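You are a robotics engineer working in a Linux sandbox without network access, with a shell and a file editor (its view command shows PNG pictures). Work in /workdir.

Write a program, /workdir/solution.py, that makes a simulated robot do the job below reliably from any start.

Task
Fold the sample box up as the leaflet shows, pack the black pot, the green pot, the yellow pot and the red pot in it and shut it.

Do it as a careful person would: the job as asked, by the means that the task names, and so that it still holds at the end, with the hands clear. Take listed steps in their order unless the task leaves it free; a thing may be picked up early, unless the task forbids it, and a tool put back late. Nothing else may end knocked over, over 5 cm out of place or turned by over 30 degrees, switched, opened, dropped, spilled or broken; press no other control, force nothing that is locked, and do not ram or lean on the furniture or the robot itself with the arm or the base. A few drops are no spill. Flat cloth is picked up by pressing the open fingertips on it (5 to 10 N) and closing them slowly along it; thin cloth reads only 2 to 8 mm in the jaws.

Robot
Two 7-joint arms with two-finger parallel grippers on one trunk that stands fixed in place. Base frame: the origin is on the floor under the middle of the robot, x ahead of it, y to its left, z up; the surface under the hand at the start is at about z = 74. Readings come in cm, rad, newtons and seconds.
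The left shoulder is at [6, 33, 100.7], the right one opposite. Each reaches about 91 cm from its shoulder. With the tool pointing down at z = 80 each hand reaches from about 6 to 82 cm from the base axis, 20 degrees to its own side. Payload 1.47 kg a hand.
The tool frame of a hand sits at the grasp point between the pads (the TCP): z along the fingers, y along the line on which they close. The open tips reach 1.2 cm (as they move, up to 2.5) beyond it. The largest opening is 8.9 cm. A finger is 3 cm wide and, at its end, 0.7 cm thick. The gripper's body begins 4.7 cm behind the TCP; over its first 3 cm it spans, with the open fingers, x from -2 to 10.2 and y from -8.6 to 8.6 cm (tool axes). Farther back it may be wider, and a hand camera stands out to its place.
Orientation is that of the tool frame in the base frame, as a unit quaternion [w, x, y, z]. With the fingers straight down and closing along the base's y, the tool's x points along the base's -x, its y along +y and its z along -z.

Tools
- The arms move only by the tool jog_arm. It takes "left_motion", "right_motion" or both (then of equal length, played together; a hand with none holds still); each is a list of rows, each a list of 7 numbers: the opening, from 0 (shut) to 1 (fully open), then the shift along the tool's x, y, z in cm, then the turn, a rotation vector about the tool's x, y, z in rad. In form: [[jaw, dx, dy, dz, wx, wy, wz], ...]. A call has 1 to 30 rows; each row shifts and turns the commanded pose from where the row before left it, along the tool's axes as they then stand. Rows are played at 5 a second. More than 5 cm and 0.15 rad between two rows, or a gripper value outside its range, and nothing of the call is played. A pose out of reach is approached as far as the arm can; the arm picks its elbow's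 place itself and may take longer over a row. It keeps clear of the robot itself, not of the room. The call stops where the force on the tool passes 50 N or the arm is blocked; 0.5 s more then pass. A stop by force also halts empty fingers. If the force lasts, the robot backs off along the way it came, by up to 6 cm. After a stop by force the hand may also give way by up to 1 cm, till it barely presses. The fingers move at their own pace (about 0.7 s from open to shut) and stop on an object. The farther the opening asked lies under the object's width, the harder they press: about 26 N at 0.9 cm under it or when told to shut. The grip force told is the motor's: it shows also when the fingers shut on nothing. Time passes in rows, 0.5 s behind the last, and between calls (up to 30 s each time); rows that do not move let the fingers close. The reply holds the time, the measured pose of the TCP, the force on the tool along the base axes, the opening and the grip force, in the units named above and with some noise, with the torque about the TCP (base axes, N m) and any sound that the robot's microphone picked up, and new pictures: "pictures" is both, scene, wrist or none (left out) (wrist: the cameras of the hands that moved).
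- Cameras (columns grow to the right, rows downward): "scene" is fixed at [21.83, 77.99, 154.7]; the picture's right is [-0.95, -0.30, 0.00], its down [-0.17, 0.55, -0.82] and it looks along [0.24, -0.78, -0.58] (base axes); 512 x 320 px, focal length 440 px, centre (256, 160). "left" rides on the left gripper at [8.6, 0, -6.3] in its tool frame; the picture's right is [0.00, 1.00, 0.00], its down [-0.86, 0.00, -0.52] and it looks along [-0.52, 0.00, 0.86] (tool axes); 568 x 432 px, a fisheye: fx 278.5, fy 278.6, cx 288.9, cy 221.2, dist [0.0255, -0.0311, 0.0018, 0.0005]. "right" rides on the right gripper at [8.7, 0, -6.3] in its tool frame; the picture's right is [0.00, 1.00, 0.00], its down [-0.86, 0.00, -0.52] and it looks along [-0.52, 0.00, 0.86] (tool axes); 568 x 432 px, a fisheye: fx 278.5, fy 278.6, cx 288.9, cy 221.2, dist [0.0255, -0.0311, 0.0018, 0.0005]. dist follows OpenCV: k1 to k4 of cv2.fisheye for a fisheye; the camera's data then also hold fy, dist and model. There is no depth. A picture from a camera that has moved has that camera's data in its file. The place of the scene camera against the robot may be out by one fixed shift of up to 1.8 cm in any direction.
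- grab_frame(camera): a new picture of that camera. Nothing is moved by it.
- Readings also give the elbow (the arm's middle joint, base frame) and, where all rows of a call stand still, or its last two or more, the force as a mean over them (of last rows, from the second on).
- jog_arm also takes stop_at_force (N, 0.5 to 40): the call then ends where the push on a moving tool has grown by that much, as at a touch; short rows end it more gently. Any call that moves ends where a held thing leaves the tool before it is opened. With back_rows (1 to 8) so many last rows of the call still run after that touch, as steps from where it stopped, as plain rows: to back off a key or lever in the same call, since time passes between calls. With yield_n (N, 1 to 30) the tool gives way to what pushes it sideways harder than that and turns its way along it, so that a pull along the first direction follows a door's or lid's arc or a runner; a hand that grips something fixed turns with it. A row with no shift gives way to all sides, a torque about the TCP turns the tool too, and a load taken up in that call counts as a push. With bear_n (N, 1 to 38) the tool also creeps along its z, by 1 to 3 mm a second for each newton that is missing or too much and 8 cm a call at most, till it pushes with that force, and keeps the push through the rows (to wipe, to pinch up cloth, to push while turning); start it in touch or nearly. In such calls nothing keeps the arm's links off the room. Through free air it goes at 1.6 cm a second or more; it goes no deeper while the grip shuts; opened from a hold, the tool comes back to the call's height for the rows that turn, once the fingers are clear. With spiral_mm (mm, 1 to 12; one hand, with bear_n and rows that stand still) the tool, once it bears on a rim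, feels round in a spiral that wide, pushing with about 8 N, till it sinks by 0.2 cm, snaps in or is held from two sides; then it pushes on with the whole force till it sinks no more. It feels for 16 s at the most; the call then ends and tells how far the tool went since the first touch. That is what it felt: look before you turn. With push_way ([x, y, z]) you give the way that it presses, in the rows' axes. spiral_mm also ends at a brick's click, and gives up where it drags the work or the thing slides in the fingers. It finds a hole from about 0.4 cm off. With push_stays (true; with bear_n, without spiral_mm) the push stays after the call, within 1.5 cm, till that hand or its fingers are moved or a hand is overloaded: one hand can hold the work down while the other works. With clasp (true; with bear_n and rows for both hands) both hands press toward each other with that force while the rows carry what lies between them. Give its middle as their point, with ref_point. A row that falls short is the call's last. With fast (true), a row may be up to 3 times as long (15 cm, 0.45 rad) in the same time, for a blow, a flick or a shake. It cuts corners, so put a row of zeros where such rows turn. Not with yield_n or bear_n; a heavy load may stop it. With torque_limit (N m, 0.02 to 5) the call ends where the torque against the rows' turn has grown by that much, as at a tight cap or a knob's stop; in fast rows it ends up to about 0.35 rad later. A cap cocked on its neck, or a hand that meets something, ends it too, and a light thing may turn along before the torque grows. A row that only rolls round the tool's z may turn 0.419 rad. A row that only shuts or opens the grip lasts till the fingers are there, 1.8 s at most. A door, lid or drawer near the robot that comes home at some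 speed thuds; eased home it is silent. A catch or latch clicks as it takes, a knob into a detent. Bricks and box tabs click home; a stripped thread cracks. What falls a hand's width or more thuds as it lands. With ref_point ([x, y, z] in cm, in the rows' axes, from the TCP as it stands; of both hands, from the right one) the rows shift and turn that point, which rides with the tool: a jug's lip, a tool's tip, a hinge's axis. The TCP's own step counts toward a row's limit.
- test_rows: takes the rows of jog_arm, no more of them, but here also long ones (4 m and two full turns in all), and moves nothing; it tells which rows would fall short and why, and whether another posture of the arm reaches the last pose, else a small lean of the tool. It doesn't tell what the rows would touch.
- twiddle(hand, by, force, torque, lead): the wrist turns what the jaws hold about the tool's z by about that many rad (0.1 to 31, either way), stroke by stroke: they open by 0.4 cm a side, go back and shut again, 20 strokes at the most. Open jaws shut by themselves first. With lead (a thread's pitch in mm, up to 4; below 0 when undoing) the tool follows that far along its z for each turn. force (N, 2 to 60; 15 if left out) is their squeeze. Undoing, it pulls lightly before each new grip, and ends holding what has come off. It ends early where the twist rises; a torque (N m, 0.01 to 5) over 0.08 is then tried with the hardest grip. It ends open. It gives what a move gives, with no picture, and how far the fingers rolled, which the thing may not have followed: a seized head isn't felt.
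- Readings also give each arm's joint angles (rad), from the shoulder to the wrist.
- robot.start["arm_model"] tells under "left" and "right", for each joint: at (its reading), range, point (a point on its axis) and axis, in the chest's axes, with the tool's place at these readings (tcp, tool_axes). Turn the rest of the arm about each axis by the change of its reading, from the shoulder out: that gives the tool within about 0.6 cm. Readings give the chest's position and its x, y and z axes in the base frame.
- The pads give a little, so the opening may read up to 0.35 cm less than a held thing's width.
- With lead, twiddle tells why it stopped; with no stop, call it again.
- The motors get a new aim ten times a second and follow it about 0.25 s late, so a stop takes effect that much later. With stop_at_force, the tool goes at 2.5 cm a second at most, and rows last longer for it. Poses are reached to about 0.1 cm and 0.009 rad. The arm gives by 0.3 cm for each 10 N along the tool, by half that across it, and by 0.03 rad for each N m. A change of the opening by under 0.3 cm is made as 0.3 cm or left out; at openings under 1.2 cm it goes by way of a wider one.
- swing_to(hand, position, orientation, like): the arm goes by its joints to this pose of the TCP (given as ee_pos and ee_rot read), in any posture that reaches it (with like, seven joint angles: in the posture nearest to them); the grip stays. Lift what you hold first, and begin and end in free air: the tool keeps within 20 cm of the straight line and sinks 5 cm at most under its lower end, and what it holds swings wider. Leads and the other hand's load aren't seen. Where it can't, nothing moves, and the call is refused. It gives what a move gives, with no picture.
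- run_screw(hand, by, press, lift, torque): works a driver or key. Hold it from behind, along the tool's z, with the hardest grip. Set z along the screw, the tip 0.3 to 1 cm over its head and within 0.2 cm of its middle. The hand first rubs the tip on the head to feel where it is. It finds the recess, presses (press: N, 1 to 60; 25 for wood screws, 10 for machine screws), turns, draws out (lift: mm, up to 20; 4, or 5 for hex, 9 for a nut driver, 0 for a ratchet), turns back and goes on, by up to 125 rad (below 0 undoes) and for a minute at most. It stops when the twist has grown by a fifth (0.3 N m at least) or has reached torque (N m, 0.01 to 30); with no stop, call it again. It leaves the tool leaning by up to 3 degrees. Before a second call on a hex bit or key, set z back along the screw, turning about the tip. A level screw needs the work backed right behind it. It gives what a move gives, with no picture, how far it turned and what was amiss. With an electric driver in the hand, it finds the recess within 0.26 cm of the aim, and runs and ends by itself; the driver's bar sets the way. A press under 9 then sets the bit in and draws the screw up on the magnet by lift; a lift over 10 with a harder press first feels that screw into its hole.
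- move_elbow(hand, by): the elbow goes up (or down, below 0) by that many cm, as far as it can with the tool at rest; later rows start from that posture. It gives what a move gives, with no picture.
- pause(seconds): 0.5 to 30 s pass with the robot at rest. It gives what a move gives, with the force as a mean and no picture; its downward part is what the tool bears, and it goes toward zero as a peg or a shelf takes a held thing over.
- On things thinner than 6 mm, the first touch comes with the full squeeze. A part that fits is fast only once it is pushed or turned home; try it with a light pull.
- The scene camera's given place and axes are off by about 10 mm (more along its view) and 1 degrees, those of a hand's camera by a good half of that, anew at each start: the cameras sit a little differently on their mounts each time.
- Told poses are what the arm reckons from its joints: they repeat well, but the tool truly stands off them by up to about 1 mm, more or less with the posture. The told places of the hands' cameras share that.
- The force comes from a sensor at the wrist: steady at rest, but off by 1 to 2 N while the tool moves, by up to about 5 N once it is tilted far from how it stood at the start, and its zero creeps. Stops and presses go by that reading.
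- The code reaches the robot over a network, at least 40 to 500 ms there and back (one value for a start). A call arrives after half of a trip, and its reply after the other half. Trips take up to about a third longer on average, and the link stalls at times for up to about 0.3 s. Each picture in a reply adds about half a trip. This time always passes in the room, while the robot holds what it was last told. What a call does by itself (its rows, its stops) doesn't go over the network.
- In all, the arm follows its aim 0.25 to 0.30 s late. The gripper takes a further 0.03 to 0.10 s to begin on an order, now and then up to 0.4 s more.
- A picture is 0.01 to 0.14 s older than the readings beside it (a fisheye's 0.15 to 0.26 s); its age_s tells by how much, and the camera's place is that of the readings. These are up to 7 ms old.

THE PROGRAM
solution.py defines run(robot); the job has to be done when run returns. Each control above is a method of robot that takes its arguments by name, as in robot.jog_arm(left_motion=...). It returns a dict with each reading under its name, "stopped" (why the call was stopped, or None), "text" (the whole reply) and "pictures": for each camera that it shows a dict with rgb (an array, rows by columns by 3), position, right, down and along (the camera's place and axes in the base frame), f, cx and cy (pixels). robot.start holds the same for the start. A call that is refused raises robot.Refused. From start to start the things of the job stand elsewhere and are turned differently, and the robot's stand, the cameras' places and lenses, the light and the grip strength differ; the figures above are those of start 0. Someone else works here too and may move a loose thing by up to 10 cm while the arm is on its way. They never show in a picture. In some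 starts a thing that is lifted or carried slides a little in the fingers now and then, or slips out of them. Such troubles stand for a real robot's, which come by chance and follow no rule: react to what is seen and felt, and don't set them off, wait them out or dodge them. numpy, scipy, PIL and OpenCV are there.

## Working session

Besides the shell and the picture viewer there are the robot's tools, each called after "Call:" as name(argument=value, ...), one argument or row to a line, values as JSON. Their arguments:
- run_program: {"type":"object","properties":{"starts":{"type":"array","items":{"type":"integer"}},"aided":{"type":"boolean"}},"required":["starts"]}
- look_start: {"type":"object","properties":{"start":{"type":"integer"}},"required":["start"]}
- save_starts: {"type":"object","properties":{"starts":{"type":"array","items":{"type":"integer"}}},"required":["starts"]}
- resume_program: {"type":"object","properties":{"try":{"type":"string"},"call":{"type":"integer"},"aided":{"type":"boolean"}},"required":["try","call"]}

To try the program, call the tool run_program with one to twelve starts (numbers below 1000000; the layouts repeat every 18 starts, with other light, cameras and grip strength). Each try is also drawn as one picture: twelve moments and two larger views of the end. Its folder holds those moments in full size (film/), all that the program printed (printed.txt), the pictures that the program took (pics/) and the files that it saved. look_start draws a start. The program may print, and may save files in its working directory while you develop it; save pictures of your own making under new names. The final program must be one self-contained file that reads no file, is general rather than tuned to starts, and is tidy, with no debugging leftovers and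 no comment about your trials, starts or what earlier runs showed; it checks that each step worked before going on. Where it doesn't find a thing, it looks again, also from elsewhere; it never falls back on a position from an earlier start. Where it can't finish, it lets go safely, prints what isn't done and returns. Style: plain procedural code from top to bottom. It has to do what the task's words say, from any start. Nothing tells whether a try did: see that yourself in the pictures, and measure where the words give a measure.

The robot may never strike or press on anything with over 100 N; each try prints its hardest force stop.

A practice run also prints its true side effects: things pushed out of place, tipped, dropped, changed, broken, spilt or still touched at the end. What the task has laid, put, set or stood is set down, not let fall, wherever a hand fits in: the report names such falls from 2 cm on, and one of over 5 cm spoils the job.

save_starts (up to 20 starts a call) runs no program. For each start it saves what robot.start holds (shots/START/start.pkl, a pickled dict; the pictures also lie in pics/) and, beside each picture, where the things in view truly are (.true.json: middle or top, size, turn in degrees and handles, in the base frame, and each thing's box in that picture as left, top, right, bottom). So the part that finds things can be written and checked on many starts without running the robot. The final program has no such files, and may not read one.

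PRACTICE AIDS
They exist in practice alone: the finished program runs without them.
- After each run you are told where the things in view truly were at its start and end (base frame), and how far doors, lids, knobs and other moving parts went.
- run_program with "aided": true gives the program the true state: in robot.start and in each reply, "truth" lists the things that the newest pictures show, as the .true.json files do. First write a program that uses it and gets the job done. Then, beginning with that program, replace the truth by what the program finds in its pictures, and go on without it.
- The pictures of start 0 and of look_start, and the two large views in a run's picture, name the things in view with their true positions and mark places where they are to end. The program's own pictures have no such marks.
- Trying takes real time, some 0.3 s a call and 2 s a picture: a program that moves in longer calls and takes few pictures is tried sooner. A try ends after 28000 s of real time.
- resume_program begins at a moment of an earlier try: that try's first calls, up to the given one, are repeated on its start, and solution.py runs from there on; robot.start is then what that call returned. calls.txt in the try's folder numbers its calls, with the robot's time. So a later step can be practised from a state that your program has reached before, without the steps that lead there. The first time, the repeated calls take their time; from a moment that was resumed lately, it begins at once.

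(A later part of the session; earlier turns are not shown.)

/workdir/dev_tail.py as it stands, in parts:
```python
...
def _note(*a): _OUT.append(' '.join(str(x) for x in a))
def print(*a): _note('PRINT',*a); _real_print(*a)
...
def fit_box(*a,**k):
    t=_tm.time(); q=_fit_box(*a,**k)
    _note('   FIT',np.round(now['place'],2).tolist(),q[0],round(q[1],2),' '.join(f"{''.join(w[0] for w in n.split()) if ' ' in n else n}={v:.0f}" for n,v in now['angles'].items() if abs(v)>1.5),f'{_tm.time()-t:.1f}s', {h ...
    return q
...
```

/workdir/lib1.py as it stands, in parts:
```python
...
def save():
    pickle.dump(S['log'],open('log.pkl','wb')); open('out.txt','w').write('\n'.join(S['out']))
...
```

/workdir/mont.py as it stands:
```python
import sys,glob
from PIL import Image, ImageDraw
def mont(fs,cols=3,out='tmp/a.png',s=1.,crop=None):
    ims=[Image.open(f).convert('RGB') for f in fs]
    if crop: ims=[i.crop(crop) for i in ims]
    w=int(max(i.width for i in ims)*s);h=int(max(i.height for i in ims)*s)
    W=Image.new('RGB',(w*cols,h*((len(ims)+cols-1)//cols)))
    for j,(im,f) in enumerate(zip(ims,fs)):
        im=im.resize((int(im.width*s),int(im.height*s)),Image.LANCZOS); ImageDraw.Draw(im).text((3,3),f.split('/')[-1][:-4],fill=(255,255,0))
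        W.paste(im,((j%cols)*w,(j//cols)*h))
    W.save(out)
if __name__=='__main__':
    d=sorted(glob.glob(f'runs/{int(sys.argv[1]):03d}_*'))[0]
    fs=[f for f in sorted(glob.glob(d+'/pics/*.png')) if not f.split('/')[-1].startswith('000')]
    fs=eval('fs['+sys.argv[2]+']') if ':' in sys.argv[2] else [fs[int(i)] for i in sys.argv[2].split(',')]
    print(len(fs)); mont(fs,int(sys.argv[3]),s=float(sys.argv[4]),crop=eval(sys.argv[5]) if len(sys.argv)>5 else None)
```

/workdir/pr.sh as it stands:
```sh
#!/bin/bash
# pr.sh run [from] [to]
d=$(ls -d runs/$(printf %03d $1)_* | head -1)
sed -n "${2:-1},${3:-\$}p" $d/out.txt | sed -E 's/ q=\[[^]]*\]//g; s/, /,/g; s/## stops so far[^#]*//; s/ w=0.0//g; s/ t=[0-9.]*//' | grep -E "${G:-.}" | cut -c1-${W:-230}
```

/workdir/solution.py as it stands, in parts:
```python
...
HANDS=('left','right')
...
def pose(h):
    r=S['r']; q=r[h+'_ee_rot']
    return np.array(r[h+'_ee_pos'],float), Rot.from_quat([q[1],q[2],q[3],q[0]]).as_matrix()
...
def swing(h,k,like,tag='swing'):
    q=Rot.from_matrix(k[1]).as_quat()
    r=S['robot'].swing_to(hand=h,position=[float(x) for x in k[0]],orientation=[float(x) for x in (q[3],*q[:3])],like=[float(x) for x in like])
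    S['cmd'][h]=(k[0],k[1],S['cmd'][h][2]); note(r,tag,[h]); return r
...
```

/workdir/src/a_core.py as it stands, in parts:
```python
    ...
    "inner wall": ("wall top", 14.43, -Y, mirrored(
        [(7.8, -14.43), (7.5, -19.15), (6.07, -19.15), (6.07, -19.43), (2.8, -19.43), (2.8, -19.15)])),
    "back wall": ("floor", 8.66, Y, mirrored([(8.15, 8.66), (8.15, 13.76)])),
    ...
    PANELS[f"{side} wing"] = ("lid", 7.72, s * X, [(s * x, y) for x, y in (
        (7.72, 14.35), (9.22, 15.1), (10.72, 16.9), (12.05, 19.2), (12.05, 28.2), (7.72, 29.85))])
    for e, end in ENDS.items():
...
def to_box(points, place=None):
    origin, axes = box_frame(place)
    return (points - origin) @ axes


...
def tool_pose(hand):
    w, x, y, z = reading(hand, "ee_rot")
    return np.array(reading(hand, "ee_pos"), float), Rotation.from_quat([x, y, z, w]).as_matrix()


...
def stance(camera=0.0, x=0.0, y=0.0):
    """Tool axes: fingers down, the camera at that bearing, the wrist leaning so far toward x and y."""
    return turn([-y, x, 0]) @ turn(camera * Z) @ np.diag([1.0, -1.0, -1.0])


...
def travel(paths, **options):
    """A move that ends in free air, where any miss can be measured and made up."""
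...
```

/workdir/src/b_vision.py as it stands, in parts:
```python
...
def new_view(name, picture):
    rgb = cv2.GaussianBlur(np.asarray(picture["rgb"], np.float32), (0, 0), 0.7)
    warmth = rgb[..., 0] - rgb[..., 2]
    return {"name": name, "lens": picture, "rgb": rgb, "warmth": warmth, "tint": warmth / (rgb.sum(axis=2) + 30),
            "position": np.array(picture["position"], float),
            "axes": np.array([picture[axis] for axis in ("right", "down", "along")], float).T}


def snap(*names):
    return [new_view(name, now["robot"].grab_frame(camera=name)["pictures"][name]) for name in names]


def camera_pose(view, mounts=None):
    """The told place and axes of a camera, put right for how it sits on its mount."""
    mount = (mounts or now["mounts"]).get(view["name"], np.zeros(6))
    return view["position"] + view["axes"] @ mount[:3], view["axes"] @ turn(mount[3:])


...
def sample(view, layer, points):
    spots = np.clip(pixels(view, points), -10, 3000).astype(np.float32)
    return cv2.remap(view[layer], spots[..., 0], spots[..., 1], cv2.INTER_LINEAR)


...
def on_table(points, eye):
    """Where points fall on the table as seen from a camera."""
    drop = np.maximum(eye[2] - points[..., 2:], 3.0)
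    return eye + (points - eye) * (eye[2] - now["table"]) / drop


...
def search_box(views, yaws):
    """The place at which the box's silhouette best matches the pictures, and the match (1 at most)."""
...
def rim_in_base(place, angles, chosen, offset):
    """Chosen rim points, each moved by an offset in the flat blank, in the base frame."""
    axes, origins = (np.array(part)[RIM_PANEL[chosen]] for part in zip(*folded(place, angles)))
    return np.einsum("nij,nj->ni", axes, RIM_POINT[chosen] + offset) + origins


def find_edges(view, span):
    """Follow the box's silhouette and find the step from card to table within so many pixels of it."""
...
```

View /workdir/tmp/a.png

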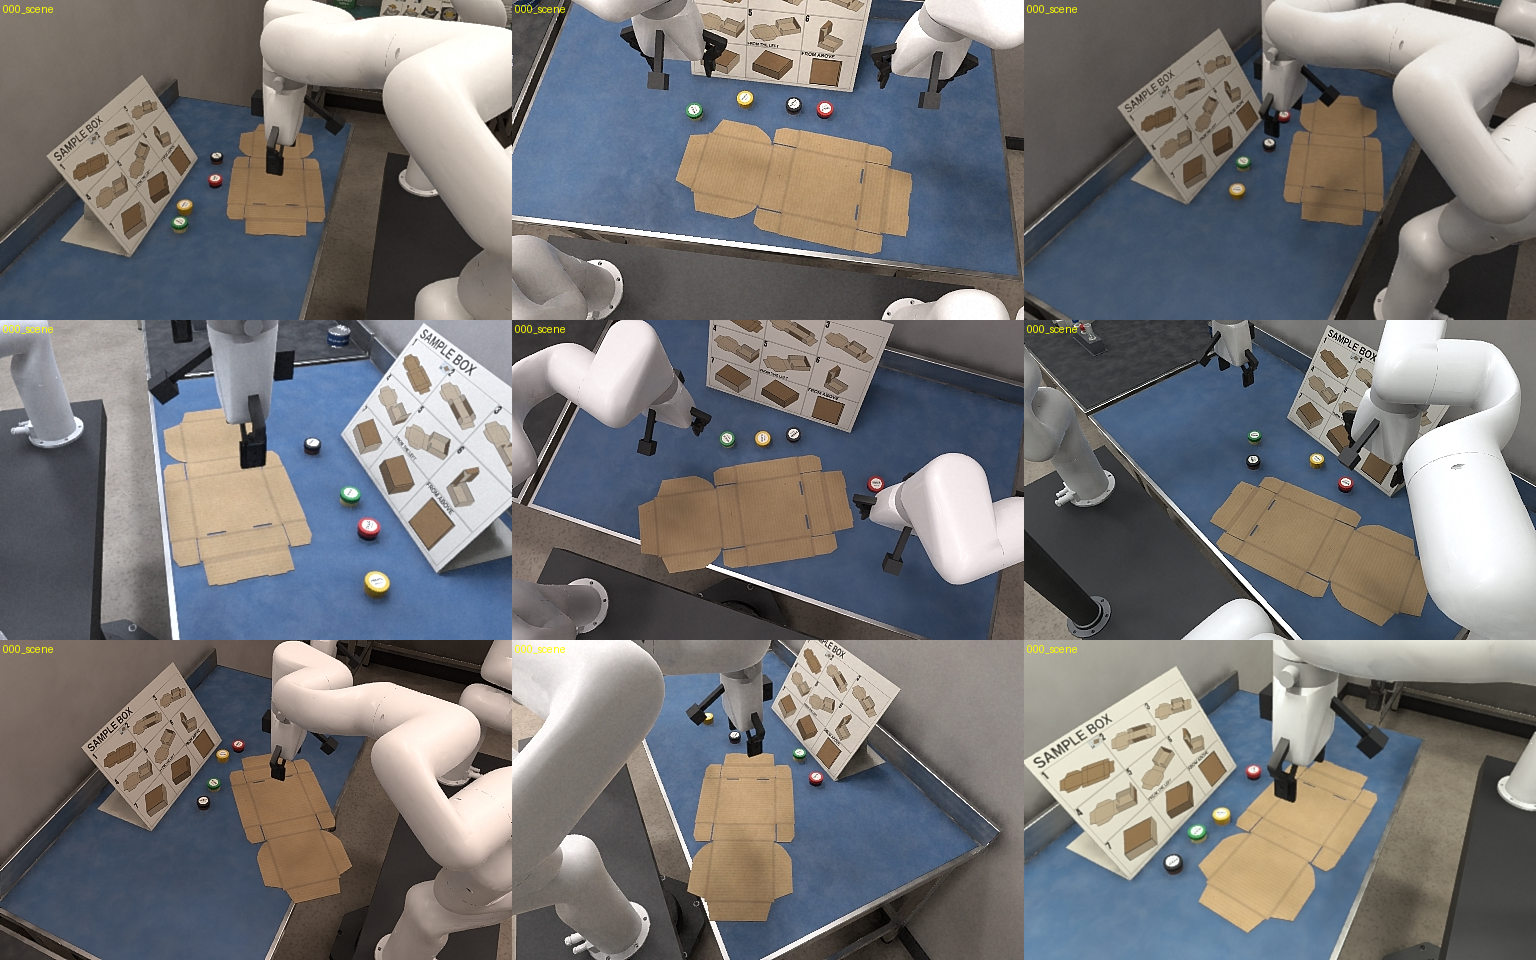

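```bash
cd /workdir; for r in 012 014 016 018 020 022 024 025 026 027 028 029 030 031 032 033 034 035 036 037; do d=$(ls -d runs/${r}_*); echo "== $d $(head -c 150 $d/calls.txt | head -n 1)"; awk '/^def run/{f=1} f' $d/solution.py | grep -v -E "try:|finally|def run" | cut -c1-260; done
```

```text
== runs/012_start6 1 5.7 s swing_to
    begin(robot); truth_frame(robot.start); L,F=S['L'],S['F']
    swing(L,at([0,14,25],ori(90),1),[-0.2,0.1,0.6,2.0,0,1.0,1.6]); swing(F,at([10,-14,25],ori(0),1),[0.2,0.1,0.4,2.0,0,1.0,0.6])
    RH=ori(90,-15,10); R=ori(0); o=(-1.5,0,0)
    free('over',L=at([-4,1,2.5],RH,0),F=at([14.5,0,2],R,0,o))
    mv('touch',L=at([-4,1,-.5],RH,0),step=.2,stop_at_force=3)
    mv('bear',L=[S['cmd'][L]]*5,bear_n=25,push_stays=True,pictures='wrist')
    for z,pre in ((-.4,.3),(-.5,.45),(-.6,.6),(-.7,.8)):
        print('VARIANT',z,pre)
        x=13.15+truth()[0]
        free('out',F=[at([14.5,0,3],R,0,o),at([x+.3,0,.8],R,0,o)])
        mv(f'pre',F=[at([x+.3,0,-.15],R,0,o),at([x,0,-.2],R,0,o)]+[at([x-pre,0,z],R,0,o)]*3,step=.3)
        mv(f'arc',F=[at([x-5-pre+5*cd(a),0,z+5*sd(a)],R,0,o) for a in (3,6,9,12,16,20,25,30,35,40,45,45,45)])
        look('L')
        if hinges(S['log'][-1][1]).get('right side',0)>20: break
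    else: return
    def P(a,r=3.6): return at([8.15+r*cd(a)+.15*sd(a),0,.15+r*sd(a)-.15*cd(a)],R,0,o)
    out=at([13,0,3.4],R,0,o)
    for a,t in ((105,0),(105,0),(105,0),(105,10),(105,30),(125,0),(125,30),(140,0),(155,0),(170,0),(180,0),(180,20)):
        way=[P(b) for b in range(90,a+1,5)]
        mv(f'fold{a}',F=way+way[-1:]*2,step=1); 
        if t: rest(t)
        print(a,t,S['r'][F+'_force']); look('L')
        mv('back',F=way[::-2]+[out],step=1); look('L')
== runs/014_start6 1 3.9 s swing_to
    begin(robot); truth_frame(robot.start); L,F=S['L'],S['F']
    swing(L,at([0,18,20],ori(0),0),HOME); swing(F,at([0,-18,20],ori(0),0),HOME)
    side(1,'F','L')
    mv('sw',L=at([0,14,12],ori(30,0,15)),F=at([0,-14,12],ori(-30,0,-15)))
    side(-1,'L','F')
    R=ori(0)
    mv('sw',L=at([0,14,12],ori(30,0,15)),F=at([0,-14,12],ori(-30,0,-15)))
    free('over',F=[at([0,-9,8],R,.55),at([0,-9,1.5],R,.55)]); press('F',[0,-9,.3],R,.55)
    for s in (1,-1): ear('L',s,1,ori(0,0,10))
== runs/016_start6 1 3.8 s swing_to
    begin(robot); truth_frame(robot.start); L,F=S['L'],S['F']
    swing(L,at([0,24,20],ori(0),0),HOME); swing(F,at([0,-24,20],ori(0),0),HOME)
    for pl,pf,cl,cf in (((-8,40),(-8,-30),0,0),((17,24),(14,-21),0,0),((0,12),(0,-14),30,-30)):
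        Rl,Rf=ori(cl),ori(cf)
        free('over',L=[at([*pl,6],Rl),at([*pl,1],Rl)],F=[at([*pf,6],Rf),at([*pf,1],Rf)])
        for d in ((0,0,0),(0,0,-.4),(-.3,0,-.8),(-.9,0,-1.2),(-.5,.5,-1.2),(-.5,-.5,-1.2),(-.1,0,-.9),(-.3,0,-.5),(0,0,.6)):
            z=.3*(cl>0)
            mv('id',L=[at(np.array([*pl,z])+d,Rl)]*4,F=[at(np.array([*pf,z])+d,Rf)]*4)
        mv('up',L=up('L',6),F=up('F',6))
== runs/018_start6 1 3.9 s swing_to
    resume(robot); L,F=S['L'],S['F']; R=ori(0)
    free('over',F=[up('F',4),at([0,-14,9],ori(0,0,-10))],L=[up('L',0),at([0,9,9],R,.55),at([0,9,1.5],R,.55)]); press('L',[0,9,.3],R,.55)
    for s in (1,-1): ear('F',s,-1,ori(0,0,-10),amax=166)
    front()
== runs/020_start6 1 3.8 s swing_to
    begin(robot); truth_frame(robot.start); L,F=S['L'],S['F']
    swing(L,at([0,24,20],ori(0),0),HOME); swing(F,at([-10,-24,20],ori(0),0),HOME)
    R=ori(0)
    for x in (-9,-13.15,-13.65,-14.15,-14.65,-15.15,-16.15):
        free('o',F=at([x,-24,1],R,0,(1.5,0,0)))
        mv('t',F=[at([x,-24,-.3],R,0,(1.5,0,0))]*4)
        mv('o',F=at([x,-24,1],R,0,(1.5,0,0)))
    mv('o',F=at([-20,-18,6],R,0,(1.5,0,0))); look('F')
== runs/022_start6 1 4.0 s swing_to
    begin(robot); truth_frame(robot.start); L,F=S['L'],S['F']
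    swing(L,at([0,18,20],ori(0),0),HOME); swing(F,at([0,-18,20],ori(0),0),HOME)
    side(1,'F','L')
    mv('sw',L=at([0,14,12],ori(30,0,15)),F=at([0,-14,12],ori(-30,0,-15)))
    side(-1,'L','F')
    mv('sw',L=at([0,14,12],ori(30,0,15)),F=at([0,-14,12],ori(-30,0,-15)))
    R=ori(0,0,-20)
    free('over',F=[on([0,-4,8],R),on([0,-4,1.5],R)]); press('F',[0,-4,.3],R)
    for s in (1,-1): ear('L',s,1)
    R=ori(0,0,20)
    free('over',F=[up('F',9),at([0,-14,9],ori(0,0,-10))],L=[up('L',0),on([0,4,9],R),on([0,4,1.5],R)]); press('L',[0,4,.3],R)
    for s in (1,-1): ear('F',s,-1)
    front()
== runs/024_start6 1 4.0 s swing_to
    resume(robot); L,F=S['L'],S['F']
    R=ori(0,0,20)
    free('over',L=on([0,3,1.5],R)); press('L',[0,3,.3],R)
    ear('F',-1,-1)
    for s in (-1,1): square('F',s,-6,ori(0,0,-15))
    front()
== runs/025_start6 1 4.0 s swing_to
    resume(robot); L,F=S['L'],S['F']
    R=ori(0,0,20)
    free('over',L=on([0,3,1.5],R)); press('L',[0,3,.3],R)
    front_up(); front_iron(); front_pinch()
== runs/026_start6 1 4.0 s swing_to
    resume(robot); L,F=S['L'],S['F']
    R=ori(0,0,20)
    free('over',L=on([0,3,1.5],R)); press('L',[0,3,.3],R)
    front_up(); front_iron(); front_pinch()
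== runs/027_start6 1 4.0 s swing_to
    begin(robot); set_frame(43.3,.1,0); look('L','F')
    free('x',L=[up('L',3),at([3,1,7],ori(60,0,20))]); look('L','F')
    free('x',L=[at([0,-1,4],ori(90,0,30))]); look('L','F')
== runs/028_start6 1 4.0 s swing_to
    begin(robot); set_frame(43.3,.1,0)
    p,R,j=S['cmd'][S['F']]
    for z in (0,.3,.6,.9,1.2,1.5):
        mv('pinch',F=[(p+Z*z+[0,-.1,0],R,0)]*4); look('scene')
        if S['r']['right_grip_width']<1.05: break
    for z in (.6,.3,0,-.3,-.6):
        mv('down',F=[(p+Z*z+[0,-.1,0],R,0)]*4); look('scene')
    look('F','L')
    mv('open',F=[(p,R,.4)]*3+[(p+7*Z,R,.4)]); look('scene')
== runs/029_start6 1 4.0 s swing_to
    resume(robot); L,F=S['L'],S['F']
    R=ori(0)
    free('over',L=[up('L',6),at([0,20,12],ori(0))],F=[up('F',2),at([0,-8.3,7],R)])
    press('F',[0,-8.3,5.5],R,f=30); look('F')
    free('up',F=up('F',6)); look('F')
    wing(1,'L','F'); wing(-1,'L','F')
== runs/030_start6 1 4.0 s swing_to
    resume(robot); L,F=S['L'],S['F']
    wing(-1,'L','F'); flap(120)
== runs/031_start6 1 4.0 s swing_to
    resume(robot); L,F=S['L'],S['F']
    wing(-1,'L','F'); raise_lid()
== runs/032_start6 1 4.0 s swing_to
    resume(robot); L,F=S['L'],S['F']
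    wing(-1,'L','F'); raise_lid()
== runs/033_start6 1 4.0 s swing_to
    resume(robot); L,F=S['L'],S['F']
    wing(-1,'L','F'); raise_lid()
== runs/034_start6 1 4.0 s swing_to
    resume(robot,43.3,.1,-.7); L,F=S['L'],S['F']
    raise_lid()
== runs/035_start6 1 4.0 s swing_to
    resume(robot,43.3,.1,-.7); L,F=S['L'],S['F']
    raise_lid()
== runs/036_start6 1 4.0 s swing_to
    resume(robot,43.3,.1,-.7); L,F=S['L'],S['F']
    lid_up()
    free('x',L=[up('L',8),at([22,25,25],ori(0))],F=at([0,-15,15],ori(0)))
    pot('L',(64.6,12.4),(-3.5,3.6)); free('x',L=[at([0,4,22],ori(0)),at([0,36,25],ori(90))])
    pot('F',(66.7,-5.2),(3.5,3.6)); pot('F',(66.8,-14.3),(3.5,-3.1)); pot('F',(63,-26.1),(-3.5,-3.1)); look('scene','F')
== runs/037_start6 1 4.0 s swing_to
    resume(robot,43.3,.1,-.7); L,F=S['L'],S['F']
    lid_over()
```

```bash
cd /workdir; cat > tmp/x_run.py <<'E'


def run(robot):
    now.update(robot=robot, reply=robot.start, clicks=0, table=74.0, mirror=1, place=np.array([45.0, 0.0, 0.0]),
               angles=dict.fromkeys(PANELS, 0.0), mounts={hand: np.zeros(6) for hand in HANDS})
    now["arm model"] = robot.start["arm_model"]
    now["aim"] = {hand: (*tool_pose(hand), 0.0) for hand in HANDS}
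    E = dict(zip(HANDS, (1, -1)))
    for hand, e in E.items():
        swing(hand, pose([-5, 26 * e, 30], stance(60 * e)))
    views = []
    travel({hand: [pose([3, 20 * e, 28], stance(90 * e))] for hand, e in E.items()})
    views += snap("left", "right", "scene")
    place, match = search_box(views, range(-180, 180, 5))
    _note("SEARCH", place, match)
    x = place[0] - 45
    travel({hand: [pose([x, 16 * e, 13], stance(45 * e))] for hand, e in E.items()})
    views += snap("left", "right")
    travel({hand: [pose([x - 5.5, 16 * e, 19], stance(0, -10))] for hand, e in E.items()})
    views += snap("left", "right")
    travel({hand: [pose([x + 8, 16 * e, 22], stance(0, -25))] for hand, e in E.items()})
    views += snap("left", "right")
E
cat src/*.py tmp/x_run.py dev_tail.py > solution.py
```

```text
(no output)
```

Call:
run_program(
  starts=[0,8,13],
  aided=true,
)

```text
start 0: the program ran to its end; ended at 19 s after 15 calls; force stops 0; side effects: none; picture: runs/039_start0/film.png
truly, at the start (base frame, cm): sample box middle [45.7, -18.5, 74.1], turned -165.0 degrees; black pot middle [66.4, -24.6, 75.2], turned 146.0 degrees; sample box inside top [45.8, -18.6, 74.3], turned -165.0 degrees; green pot middle [64.5, 5.4, 75.2], turned -21.0 degrees; yellow pot middle [66.0, -0.9, 75.2], turned -92.0 degrees; red pot middle [62.6, -13.9, 75.2], turned -84.0 degrees; sample box lid middle [51.5, -39.6, 74.1], turned to 0.0 degrees (shut 90.0, open 0.0); sample box right lid wing middle [42.2, -42.5, 74.1], turned to 0.0 degrees (shut 90.0, open 0.0); sample box back wall middle [48.7, -29.3, 74.1], turned to -0.0 degrees (shut 90.0, open 0.0); sample box lid flap middle [54.1, -49.5, 74.1], turned to 0.0 degrees (shut 90.0,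 open 0.0); sample box right back ear middle [38.3, -32.0, 74.1], turned to 0.0 degrees (shut 90.0, open 0.0); sample box left lid wing middle [60.9, -37.4, 74.1], turned to 0.0 degrees (shut 90.0, open 0.0); sample box left back ear middle [59.0, -26.5, 74.1], turned to 0.0 degrees (shut 90.0, open 0.0); sample box right side middle [35.4, -21.3, 74.1], turned to -0.0 degrees (shut 90.0, open 0.0); sample box inner wall middle [41.3, -2.1, 74.1], turned to -0.0 degrees (shut 90.0, open 0.0); sample box wall top middle [42.0, -4.8, 74.1], turned to -0.0 degrees (shut 90.0, open 0.0)
truly, at the end (base frame, cm): sample box middle [45.7, -18.5, 74.1], turned -165.0 degrees; black pot middle [66.4, -24.6, 75.2], turned 146.0 degrees; sample box inside top [45.8, -18.6, 74.3], turned -165.0 degrees; green pot middle [64.5, 5.4, 75.2], turned -21.0 degrees; yellow pot middle [66.0, -0.9, 75.2], turned -92.0 degrees; red pot middle [62.6, -13.9, 75.2], turned -84.0 degrees; sample box left side middle [56.1, -15.7, 74.1], turned to -0.0 degrees (shut 90.0, open 0.0); sample box left front ear middle [53.1, -4.8, 74.1], turned to -0.0 degrees (shut 90.0, open 0.0); sample box left back ear middle [59.0, -26.5, 74.1], turned to 0.0 degrees (shut 90.0, open 0.0); sample box front wall middle [42.8, -7.6, 74.1], turned to -0.0 degrees (shut 90.0, open 0.0); sample box back wall middle [48.7, -29.3, 74.1], turned to -0.0 degrees (shut 90.0, open 0.0); sample box wall top middle [42.0, -4.8, 74.1], turned to -0.0 degrees (shut 90.0, open 0.0); sample box inner wall middle [41.3, -2.1, 74.1], turned to -0.0 degrees (shut 90.0, open 0.0); sample box right side middle [35.4, -21.3, 74.1], turned to -0.0 degrees (shut 90.0, open 0.0); sample box right front ear middle [32.5, -10.4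, 74.1], turned to -0.0 degrees (shut 90.0, open 0.0); sample box right back ear middle [38.3, -32.0, 74.1], turned to 0.0 degrees (shut 90.0, open 0.0)
truly, parts that move: sample box lid turns from 90 (shut) to 0 (open) degrees: 0 at the start, 0 to 0 on the way, 0 at the end; sample box right lid wing turns from 90 (shut) to 0 (open) degrees: 0 at the start, 0 to 0 on the way, 0 at the end; sample box back wall turns from 90 (shut) to 0 (open) degrees: -0 at the start, -0 to -0 on the way, -0 at the end; sample box lid flap turns from 90 (shut) to 0 (open) degrees: 0 at the start, 0 to 0 on the way, 0 at the end; sample box right back ear turns from 90 (shut) to 0 (open) degrees: 0 at the start, 0 to 0 on the way, 0 at the end; sample box left lid wing turns from 90 (shut) to 0 (open) degrees: 0 at the start, 0 to 0 on the way, 0 at the end; sample box left back ear turns from 90 (shut) to 0 (open) degrees: 0 at the start, 0 to 0 on the way, 0 at the end; sample box right side turns from 90 (shut) to 0 (open) degrees: -0 at the start, -0 to -0 on the way, -0 at the end

start 8: the program ran to its end; ended at 23 s after 15 calls; force stops 0; side effects: none; picture: runs/039_start8/film.png
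truly, at the start (base frame, cm): sample box middle [53.3, -1.5, 74.1], turned -5.0 degrees; black pot middle [71.9, 27.8, 75.2], turned 73.0 degrees; sample box inside top [53.3, -1.4, 74.3], turned -5.0 degrees; green pot middle [72.4, 18.6, 75.2], turned 83.0 degrees; yellow pot middle [70.5, 11.5, 75.2], turned -153.0 degrees; red pot middle [72.0, -6.2, 75.2], turned 126.0 degrees; sample box left front ear middle [41.7, -11.8, 74.1], turned to -0.0 degrees (shut 90.0, open 0.0); sample box wall top middle [52.1, -15.6, 74.1], turned to -0.0 degrees (shut 90.0, open 0.0); sample box front wall middle [52.3, -12.7, 74.1], turned to -0.0 degrees (shut 90.0, open 0.0); sample box inner wall middle [51.8, -18.4, 74.1], turned to -0.0 degrees (shut 90.0, open 0.0); sample box left side middle [42.6, -0.6, 74.1], turned to -0.0 degrees (shut 90.0, open 0.0); sample box left lid wing middle [45.5, 21.5, 74.1], turned to 0.0 degrees (shut 90.0, open 0.0); sample box lid middle [55.2, 20.3, 74.1], turned to 0.0 degrees (shut 90.0, open 0.0); sample box right front ear middle [63.0, -13.7, 74.1], turned to -0.0 degrees (shut 90.0, open 0.0); sample box left back ear middle [43.6, 10.5, 74.1], turned to 0.0 degrees (shut 90.0, open 0.0); sample box lid flap middle [56.0, 30.5, 74.1], turned to 0.0 degrees (shut 90.0, open 0.0)
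truly, at the end (base frame, cm): sample box middle [53.3, -1.5, 74.1], turned -5.0 degrees; black pot middle [71.9, 27.8, 75.2], turned 73.0 degrees; sample box inside top [53.3, -1.4, 74.3], turned -5.0 degrees; green pot middle [72.4, 18.6, 75.2], turned 83.0 degrees; yellow pot middle [70.5, 11.5, 75.2], turned -153.0 degrees; red pot middle [72.0, -6.2, 75.2], turned 126.0 degrees; sample box right front ear middle [63.0, -13.7, 74.1], turned to -0.0 degrees (shut 90.0, open 0.0); sample box right lid wing middle [64.8, 19.8, 74.1], turned to 0.0 degrees (shut 90.0, open 0.0); sample box lid middle [55.2, 20.3, 74.1], turned to 0.0 degrees (shut 90.0, open 0.0); sample box wall top middle [52.1, -15.6, 74.1], turned to -0.0 degrees (shut 90.0, open 0.0); sample box front wall middle [52.3, -12.7, 74.1], turned to -0.0 degrees (shut 90.0, open 0.0); sample box back wall middle [54.2, 9.7, 74.1], turned to -0.0 degrees (shut 90.0, open 0.0); sample box inner wall middle [51.8, -18.4, 74.1], turned to -0.0 degrees (shut 90.0, open 0.0); sample box right back ear middle [64.9, 8.7, 74.1], turned to 0.0 degrees (shut 90.0, open 0.0); sample box right side middle [64.0, -2.4, 74.1], turned to -0.0 degrees (shut 90.0, open 0.0); sample box lid flap middle [56.0, 30.5, 74.1], turned to 0.0 degrees (shut 90.0, open 0.0)
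truly, parts that move: sample box left front ear turns from 90 (shut) to 0 (open) degrees: -0 at the start, -0 to -0 on the way, -0 at the end; sample box wall top turns from 90 (shut) to 0 (open) degrees: -0 at the start, -0 to -0 on the way, -0 at the end; sample box front wall turns from 90 (shut) to 0 (open) degrees: -0 at the start, -0 to -0 on the way, -0 at the end; sample box inner wall turns from 90 (shut) to 0 (open) degrees: -0 at the start, -0 to -0 on the way, -0 at the end; sample box left side turns from 90 (shut) to 0 (open) degrees: -0 at the start, -0 to -0 on the way, -0 at the end; sample box left lid wing turns from 90 (shut) to 0 (open) degrees: 0 at the start, 0 to 0 on the way, 0 at the end; sample box lid turns from 90 (shut) to 0 (open) degrees: 0 at the start, 0 to 0 on the way, 0 at the end; sample box right front ear turns from 90 (shut) to 0 (open) degrees: -0 at the start, -0 to -0 on the way, -0 at the end

start 13: the program ran to its end; ended at 22 s after 15 calls; force stops 0; side effects: none; picture: runs/039_start13/film.png
truly, at the start (base frame, cm): sample box middle [36.3, -13.9, 74.1], turned -162.0 degrees; black pot middle [43.8, 9.2, 75.2], turned 62.0 degrees; sample box inside top [36.4, -14.0, 74.3], turned -162.0 degrees; green pot middle [50.7, 16.6, 75.2], turned 127.0 degrees; yellow pot middle [57.4, -2.9, 75.2], turned -96.0 degrees; red pot middle [56.7, -14.2, 75.2], turned 106.0 degrees; sample box back wall middle [39.9, -24.5, 74.1], turned to -0.0 degrees (shut 90.0, open 0.0); sample box lid middle [43.3, -34.7, 74.1], turned to 0.0 degrees (shut 90.0, open 0.0); sample box left front ear middle [42.9, 0.2, 74.1], turned to -0.0 degrees (shut 90.0, open 0.0); sample box left back ear middle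 [50.0, -21.1, 74.1], turned to 0.0 degrees (shut 90.0, open 0.0); sample box left lid wing middle [52.6, -31.9, 74.1], turned to 0.0 degrees (shut 90.0, open 0.0); sample box right back ear middle [29.7, -27.8, 74.1], turned to 0.0 degrees (shut 90.0, open 0.0); sample box right lid wing middle [34.2, -38.0, 74.1], turned to 0.0 degrees (shut 90.0, open 0.0); sample box inner wall middle [31.0, 2.2, 74.1], turned to -0.0 degrees (shut 90.0, open 0.0); sample box left side middle [46.5, -10.5, 74.1], turned to -0.0 degrees (shut 90.0, open 0.0); sample box lid flap middle [46.5, -44.4, 74.1], turned to 0.0 degrees (shut 90.0, open 0.0)
truly, at the end (base frame, cm): sample box middle [36.3, -13.9, 74.1], turned -162.0 degrees; black pot middle [43.8, 9.2, 75.2], turned 62.0 degrees; sample box inside top [36.4, -14.0, 74.3], turned -162.0 degrees; green pot middle [50.7, 16.6, 75.2], turned 127.0 degrees; yellow pot middle [57.4, -2.9, 75.2], turned -96.0 degrees; red pot middle [56.7, -14.2, 75.2], turned 106.0 degrees; sample box left side middle [46.5, -10.5, 74.1], turned to -0.0 degrees (shut 90.0, open 0.0); sample box left back ear middle [50.0, -21.1, 74.1], turned to 0.0 degrees (shut 90.0, open 0.0); sample box back wall middle [39.9, -24.5, 74.1], turned to -0.0 degrees (shut 90.0, open 0.0); sample box left front ear middle [42.9, 0.2, 74.1], turned to -0.0 degrees (shut 90.0, open 0.0); sample box front wall middle [32.8, -3.2, 74.1], turned to -0.0 degrees (shut 90.0, open 0.0); sample box right side middle [26.2, -17.2, 74.1], turned to -0.0 degrees (shut 90.0, open 0.0); sample box right back ear middle [29.7, -27.8, 74.1], turned to 0.0 degrees (shut 90.0, open 0.0); sample box inner wall middle [31.0, 2.2, 74.1], turned to -0.0 degrees (shut 90.0,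 open 0.0); sample box left lid wing middle [52.6, -31.9, 74.1], turned to 0.0 degrees (shut 90.0, open 0.0); sample box lid middle [43.3, -34.7, 74.1], turned to 0.0 degrees (shut 90.0, open 0.0)
truly, parts that move: sample box back wall turns from 90 (shut) to 0 (open) degrees: -0 at the start, -0 to -0 on the way, -0 at the end; sample box lid turns from 90 (shut) to 0 (open) degrees: 0 at the start, 0 to 0 on the way, 0 at the end; sample box left front ear turns from 90 (shut) to 0 (open) degrees: -0 at the start, -0 to -0 on the way, -0 at the end; sample box left back ear turns from 90 (shut) to 0 (open) degrees: 0 at the start, 0 to 0 on the way, 0 at the end; sample box left lid wing turns from 90 (shut) to 0 (open) degrees: 0 at the start, 0 to 0 on the way, 0 at the end; sample box right back ear turns from 90 (shut) to 0 (open) degrees: 0 at the start, 0 to 0 on the way, 0 at the end; sample box right lid wing turns from 90 (shut) to 0 (open) degrees: 0 at the start, 0 to 0 on the way, 0 at the end; sample box inner wall turns from 90 (shut) to 0 (open) degrees: -0 at the start, -0 to -0 on the way, -0 at the end
```

```bash
cd /workdir; grep -h SEARCH runs/039*/out.txt; W=200 ./pr.sh 39 1 8; ls runs/039_start8/pics/*.png | head -20; python -c "
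from mont import mont; import glob
fs=[f for f in sorted(glob.glob('runs/039_start8/pics/*.png')) if '/000' not in f and 'scene' not in f]
mont(fs,4,'tmp/a.png',.7)"
```

```text
SEARCH [  46.  -19. -165.] 0.561371
SEARCH [  36.  -14. -160.] 0.54407847
SEARCH [53.  -1.5 -5. ] 0.6830144
1 swing | l tip=[-4.96,25.98,31.22] e=[2.5,15.0,-0.2] F=[0.2,0.1,0.2] w=8.88
2 swing | r tip=[-5.07,-25.99,31.22] e=[-8.2,13.4,5.2] F=[0.0,-0.3,-0.2] w=8.88
3 travel | l tip=[2.95,19.98,28.0] e=[-0.0,-0.0,0.0] F=[-0.2,-0.1,0.2] | r tip=[3.1,-20.02,27.98] e=[0.1,-0.0,-0.0] F=[0.0,-0.2,-0.1]
4 snap TRUE  box=[45.7,-18.5],-165.0
5 snap TRUE  box=[45.7,-18.5],-165.0
6 snap TRUE  box=[45.7,-18.5],-165.0
SEARCH [  46.  -19. -165.] 0.561371
7 travel | l tip=[0.91,16.06,12.95] e=[-0.1,0.1,-0.0] F=[0.1,0.1,0.3] | r tip=[1.12,-16.0,12.95] e=[0.1,0.0,-0.0] F=[0.1,-0.2,0.2]
runs/039_start8/pics/000_left.png
runs/039_start8/pics/000_right.png
runs/039_start8/pics/000_scene.png
runs/039_start8/pics/006_left.png
runs/039_start8/pics/007_right.png
runs/039_start8/pics/008_scene.png
runs/039_start8/pics/010_left.png
runs/039_start8/pics/011_right.png
runs/039_start8/pics/014_left.png
runs/039_start8/pics/015_right.png
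runs/039_start8/pics/017_left.png
runs/039_start8/pics/018_right.png
```

View /workdir/tmp/a.png

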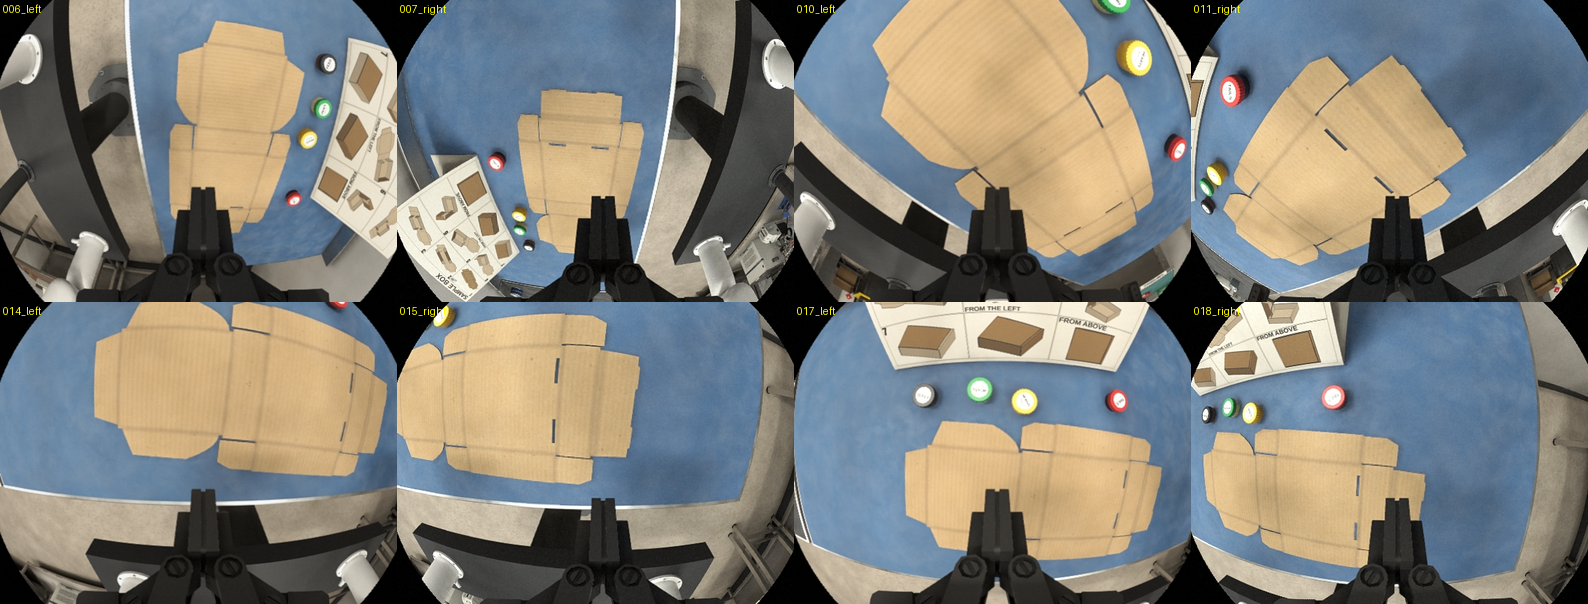

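```bash
cd /workdir; cat > off.py <<'E'
import glob,pickle,time,sys
for f in sorted(glob.glob('/workdir/src/*.py')): exec(open(f).read())
def load(run,s):
    return pickle.load(open(f'/workdir/runs/{run:03d}_start{s}/log.pkl','rb'))
def grabs(L): return [l for l in L if l['name']=='grab_frame']
def view_of(l): c=l['kw']['camera']; return new_view(c,l['r']['pictures'][c])
def truth_of(L):
    T={}
    for l in L:
        for t in l['r'].get('truth') or []: T[t['name']]=t
    return T
E
cat > t2.py <<'E'
exec(open('off.py').read())
for s in (0,8,13):
    L=load(39,s); G=grabs(L); V=[view_of(l) for l in G]; T=truth_of(L); b=T['sample box']
    H=[v for v in V if v['name']!='scene']
    print(s,b['centre'],b['yaw'])
    for sel in (H,H[:6],H[:2]+H[4:6],H[:2]+H[6:],H[:4]):
        now.update(G[0]['now']); now['mounts']={h:np.zeros(6) for h in HANDS}
        now['place'],m=search_box(V[:3],range(-180,180,5))
        t=time.time(); q=fit_box(sel,calibrate=True)
        print('  ',len(sel),now['place'].round(2),q[0],round(q[1],2),{h:m.round(2).tolist() for h,m in now['mounts'].items()},round(time.time()-t,1))
        p0=now['place']; o=[]
        for v in H:
            now['place']=p0; q=fit_box([v]); o.append((now['place']-p0).round(2).tolist())
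        if sel is H: print('      ',o)
E
python t2.py
```

```text
0 [45.7, -18.5, 74.1] -165.0
   8 [  45.8   -18.36 -164.72] 1413 0.99 {'left': [-0.33, -0.38, 0.46, -0.4, 0.38, -0.56], 'right': [0.22, 0.73, -0.36, 0.31, 0.58, 0.1]} 3.3
       [[-0.03, 0.01, 0.02], [-0.01, 0.04, -0.04], [-0.01, 0.06, -0.03], [-0.0, 0.03, 0.04], [-0.01, 0.02, 0.04], [-0.02, 0.0, 0.02], [0.02, -0.08, -0.02], [0.11, -0.02, -0.18]]
   6 [  45.8   -18.35 -164.72] 1028 0.99 {'left': [-0.33, -0.39, 0.46, -0.42, 0.4, -0.56], 'right': [0.23, 0.75, -0.34, 0.38, 0.57, 0.11]} 2.7
   4 [  45.8   -18.34 -164.63] 692 0.99 {'left': [-0.27, -0.27, 0.45, -0.26, 0.3, -0.63], 'right': [0.15, 0.69, -0.33, 0.3, 0.68, 0.05]} 1.7
   4 [  45.94  -18.33 -164.54] 699 0.99 {'left': [-0.31, -0.29, 0.69, -0.34, 0.42, -0.77], 'right': [0.16, 0.68, -0.26, 0.28, 0.57, -0.21]} 1.7
   4 [  45.79  -18.35 -164.81] 662 1.0 {'left': [-0.3, -0.37, 0.43, -0.38, 0.38, -0.49], 'right': [0.33, 0.71, -0.35, 0.33, 0.42, 0.14]} 1.5
8 [53.3, -1.5, 74.1] -5.0
   8 [53.35 -1.61 -4.76] 1732 0.97 {'left': [-0.07, 0.01, 0.81, -0.03, 0.05, -0.34], 'right': [-0.16, -0.62, 0.83, 0.25, 0.04, -0.82]} 3.0
       [[-0.07, 0.0, -0.08], [0.02, 0.08, -0.03], [0.03, -0.03, 0.01], [-0.02, -0.05, 0.01], [-0.02, 0.01, -0.03], [0.0, 0.02, -0.01], [0.01, -0.03, 0.05], [0.08, 0.01, 0.11]]
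   6 [53.35 -1.62 -4.75] 1282 0.97 {'left': [-0.1, 0.01, 0.85, -0.02, 0.12, -0.36], 'right': [-0.18, -0.63, 0.86, 0.28, 0.07, -0.83]} 2.4
   4 [53.35 -1.62 -4.71] 862 0.96 {'left': [0.03, 0.02, 0.86, -0.01, 0.0, -0.46], 'right': [-0.06, -0.63, 0.95, 0.34, -0.08, -0.93]} 1.7
   4 [53.36 -1.61 -4.79] 873 0.96 {'left': [0.05, 0.08, 0.79, 0.08, -0.06, -0.32], 'right': [-0.11, -0.42, 0.85, 0.48, -0.02, -0.76]} 1.8
   4 [53.37 -1.67 -4.72] 822 0.97 {'left': [-0.14, 0.08, 0.87, 0.04, 0.22, -0.33], 'right': [-0.2, -0.65, 0.83, 0.31, 0.08, -0.84]} 1.9
13 [36.3, -13.9, 74.1] -162.0
   8 [  36.33  -13.74 -161.55] 1405 0.98 {'left': [-0.33, -0.24, 0.38, 0.07, -0.11, -0.18], 'right': [0.04, 0.4, 0.23, -0.08, 0.52, 0.05]} 2.9
       [[-0.03, 0.0, -0.08], [-0.01, -0.02, -0.05], [0.0, 0.03, -0.09], [-0.01, 0.02, 0.06], [-0.01, 0.03, 0.01], [-0.03, -0.01, 0.09], [0.01, -0.02, -0.08], [0.07, 0.02, -0.12]]
   6 [  36.32  -13.76 -161.62] 1015 0.98 {'left': [-0.32, -0.26, 0.38, 0.04, -0.11, -0.15], 'right': [0.08, 0.44, 0.26, 0.03, 0.45, 0.14]} 2.1
   4 [  36.31  -13.78 -161.57] 661 0.98 {'left': [-0.25, -0.23, 0.35, 0.07, -0.18, -0.18], 'right': [0.05, 0.46, 0.26, 0.04, 0.5, 0.1]} 1.5
   4 [  36.36  -13.76 -161.5 ] 719 0.97 {'left': [-0.28, -0.17, 0.41, 0.14, -0.15, -0.25], 'right': [0.06, 0.44, 0.25, -0.06, 0.5, -0.13]} 1.8
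   4 [  36.32  -13.8  -161.73] 670 0.99 {'left': [-0.22, -0.24, 0.44, 0.0, -0.16, -0.12], 'right': [0.2, 0.38, 0.27, 0.01, 0.29, 0.14]} 1.7
```

```bash
cd /workdir; cat > t3.py <<'E'
exec(open('off.py').read())
from collections import defaultdict
R=defaultdict(list); names=list(PANELS)
for s in (0,8,13):
    L=load(39,s); G=grabs(L); V=[view_of(l) for l in G]; T=truth_of(L); b=T['sample box']
    H=[v for v in V if v['name']!='scene']
    now.update(G[0]['now']); now['place'],m=search_box(V[:3],range(-180,180,5)); fit_box(H,calibrate=True)
    print(s,now['place'].round(2))
    for n in ('lid','lid flap','front wall','wall top','inner wall','back wall','left side','right side','left lid wing','right lid wing'):
        t=T.get('sample box '+n)
        if t: print('   ',n,to_box(np.array(t['pivot'])).round(2)[:2],end='')
    print()
    for v in H:
        view,chosen,face,out,pitch,rays=find_edges(v,5); eye,axes=camera_pose(v); rays=rays@axes.T
        seen=eye+rays*(74-eye[2])/rays[:,2:]; model=on_table(rim_in_base(now['place'],now['angles'],chosen,face),eye)
        d=((seen-model)*out).sum(1)
        for i,x,p in zip(chosen,d,pitch):
            w=RIM_WAY[i]; n=names[RIM_PANEL[i]].replace('near ','').replace('far ','')
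            R[(n,round(abs(w[0]),2),round(float(np.cross(RIM_POINT[i]*[np.sign(RIM_POINT[i][0]),1,0],np.abs(w))[2]) if min(abs(w[:2]))<1e-6 else 0,2))].append((x,p))
for k in sorted(R):
    a=np.array(R[k]); print(k,len(a),np.median(a[:,0]).round(2),np.median(a[:,1]).round(2))
E
python t3.py
```

```text
0 [  45.8   -18.36 -164.72]
    lid [ 0.14 13.79]    lid flap [ 0.16 30.17]    front wall [ 0.04 -8.57]    wall top [  0.1  -13.67]    inner wall [  0.02 -14.37]    back wall [0.1  8.72]    left side [-8.06  0.07]    right side [8.21 0.08]    left lid wing [-7.56 22.01]    right lid wing [ 7.86 21.95]
8 [53.35 -1.61 -4.76]
    lid [-0.   13.86]    lid flap [ 0.04 30.12]    front wall [-0.14 -8.63]    wall top [ -0.12 -13.64]    inner wall [ -0.16 -14.35]    back wall [-0.08  8.74]    left side [-8.19  0.13]    right side [8.07 0.08]    left lid wing [-7.71 22.05]    right lid wing [ 7.64 22.02]
13 [  36.33  -13.74 -161.55]
    lid [ 0.02 13.87]    lid flap [ 0.08 30.18]    front wall [ 0.04 -8.49]    wall top [ 1.000e-02 -1.365e+01]    inner wall [ 1.000e-02 -1.428e+01]    back wall [0.01 8.81]    left side [-8.15  0.14]    right side [8.17 0.08]    left lid wing [-7.67 22.12]    right lid wing [ 7.7  22.05]
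('back ear', np.float64(0.0), 13.0) 246 0.05 0.15
('back ear', np.float64(0.45), 0) 113 0.08 0.16
('back ear', np.float64(1.0), -14.2) 173 0.05 0.14
('flap', np.float64(0.27), 0) 187 0.0 0.16
('flap', np.float64(1.0), -34.4) 235 0.1 0.24
('front ear', np.float64(0.0), 13.0) 217 0.03 0.14
('front ear', np.float64(0.45), 0) 93 0.02 0.14
('front ear', np.float64(1.0), 14.2) 251 -0.0 0.16
('inner wall', np.float64(0.06), 0) 323 0.06 0.14
('inner wall', np.float64(1.0), 19.15) 267 0.06 0.16
('inner wall', np.float64(1.0), 19.43) 212 0.07 0.17
('lid', np.float64(0.0), 7.85) 1 -0.12 0.11
('lid', np.float64(1.0), -30.07) 4 0.19 0.22
('side', np.float64(0.0), 13.15) 1386 0.08 0.14
('wing', np.float64(0.0), 12.05) 516 -0.04 0.16
('wing', np.float64(0.5), 0) 145 0.01 0.15
('wing', np.float64(0.64), 0) 96 0.08 0.14
('wing', np.float64(0.93), 0) 186 -0.31 0.22
```

```bash
cd /workdir; sed -i 's/(12.05, 19.2), (12.05, 28.2), (7.72, 29.85)/(12.0, 19.2), (12.0, 27.8), (7.72, 29.45)/; s/(7.5, -19.15), (6.07, -19.15), (6.07, -19.43), (2.8, -19.43), (2.8, -19.15)/(7.5, -19.2), (6.07, -19.2), (6.07, -19.5), (2.8, -19.5), (2.8, -19.2)/' src/a_core.py; python t3.py | sed 's/np.float64//g'
```

```text
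0 [  45.81  -18.39 -164.74]
    lid [ 0.14 13.76]    lid flap [ 0.15 30.14]    front wall [ 0.05 -8.6 ]    wall top [  0.11 -13.7 ]    inner wall [  0.02 -14.4 ]    back wall [0.1  8.69]    left side [-8.07  0.04]    right side [8.21 0.05]    left lid wing [-7.57 21.98]    right lid wing [ 7.85 21.92]
8 [53.35 -1.59 -4.78]
    lid [-0.   13.84]    lid flap [ 0.04 30.1 ]    front wall [-0.13 -8.65]    wall top [ -0.11 -13.67]    inner wall [ -0.15 -14.37]    back wall [-0.07  8.71]    left side [-8.19  0.11]    right side [8.08 0.06]    left lid wing [-7.71 22.02]    right lid wing [ 7.65 22.  ]
13 [  36.34  -13.76 -161.55]
    lid [ 0.02 13.84]    lid flap [ 0.08 30.16]    front wall [ 0.04 -8.52]    wall top [ 1.000e-02 -1.367e+01]    inner wall [ 1.00e-02 -1.43e+01]    back wall [0.02 8.78]    left side [-8.14  0.12]    right side [8.17 0.05]    left lid wing [-7.67 22.1 ]    right lid wing [ 7.7  22.03]
('back ear', (0.0), 13.0) 245 0.06 0.15
('back ear', (0.45), 0) 113 0.08 0.16
('back ear', (1.0), -14.2) 170 0.04 0.14
('flap', (0.27), 0) 190 -0.01 0.16
('flap', (1.0), -34.4) 245 0.07 0.24
('front ear', (0.0), 13.0) 219 0.04 0.14
('front ear', (0.45), 0) 93 0.04 0.14
('front ear', (1.0), 14.2) 250 0.03 0.16
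('inner wall', (0.06), 0) 323 0.06 0.14
('inner wall', (1.0), 19.2) 267 0.05 0.16
('inner wall', (1.0), 19.5) 212 0.05 0.17
('lid', (0.0), 7.85) 7 -0.04 0.12
('lid', (1.0), -30.07) 4 0.17 0.22
('side', (0.0), 13.15) 1386 0.09 0.14
('wing', (0.0), 12.0) 493 0.01 0.16
('wing', (0.49), 0) 146 0.04 0.15
('wing', (0.64), 0) 96 0.09 0.14
('wing', (0.93), 0) 182 0.07 0.21
```

```bash
cd /workdir; cat > t4.py <<'E'
exec(open('off.py').read())
rows=[]
for s in (0,8,13):
    L=load(39,s); G=grabs(L); V=[view_of(l) for l in G]; T=truth_of(L)
    H=[v for v in V if v['name']!='scene']
    now.update(G[0]['now']); now['place'],m=search_box(V[:3],range(-180,180,5)); fit_box(H[:6],calibrate=True)
    for c in COLOURS:
        p=T[c+' pot']['centre']; gx,gy=np.meshgrid(np.arange(-4,4,.07),np.arange(-4,4,.07),indexing='ij')
        pts=np.dstack([gx+p[0],gy+p[1],np.full(gx.shape,76.5)])
        row=[]
        for v in H:
            im=np.clip(sample(v,'rgb',pts),0,255).astype(np.uint8).copy()
            cv2.circle(im,(57,57),int(2/.07),(255,0,255),1); row.append(im)
        rows.append(np.hstack(row))
from PIL import Image
Image.fromarray(np.hstack([np.vstack(rows[:6]),np.vstack(rows[6:])])).save('tmp/a.png')
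E
python t4.py
```

```text
(no output)
```

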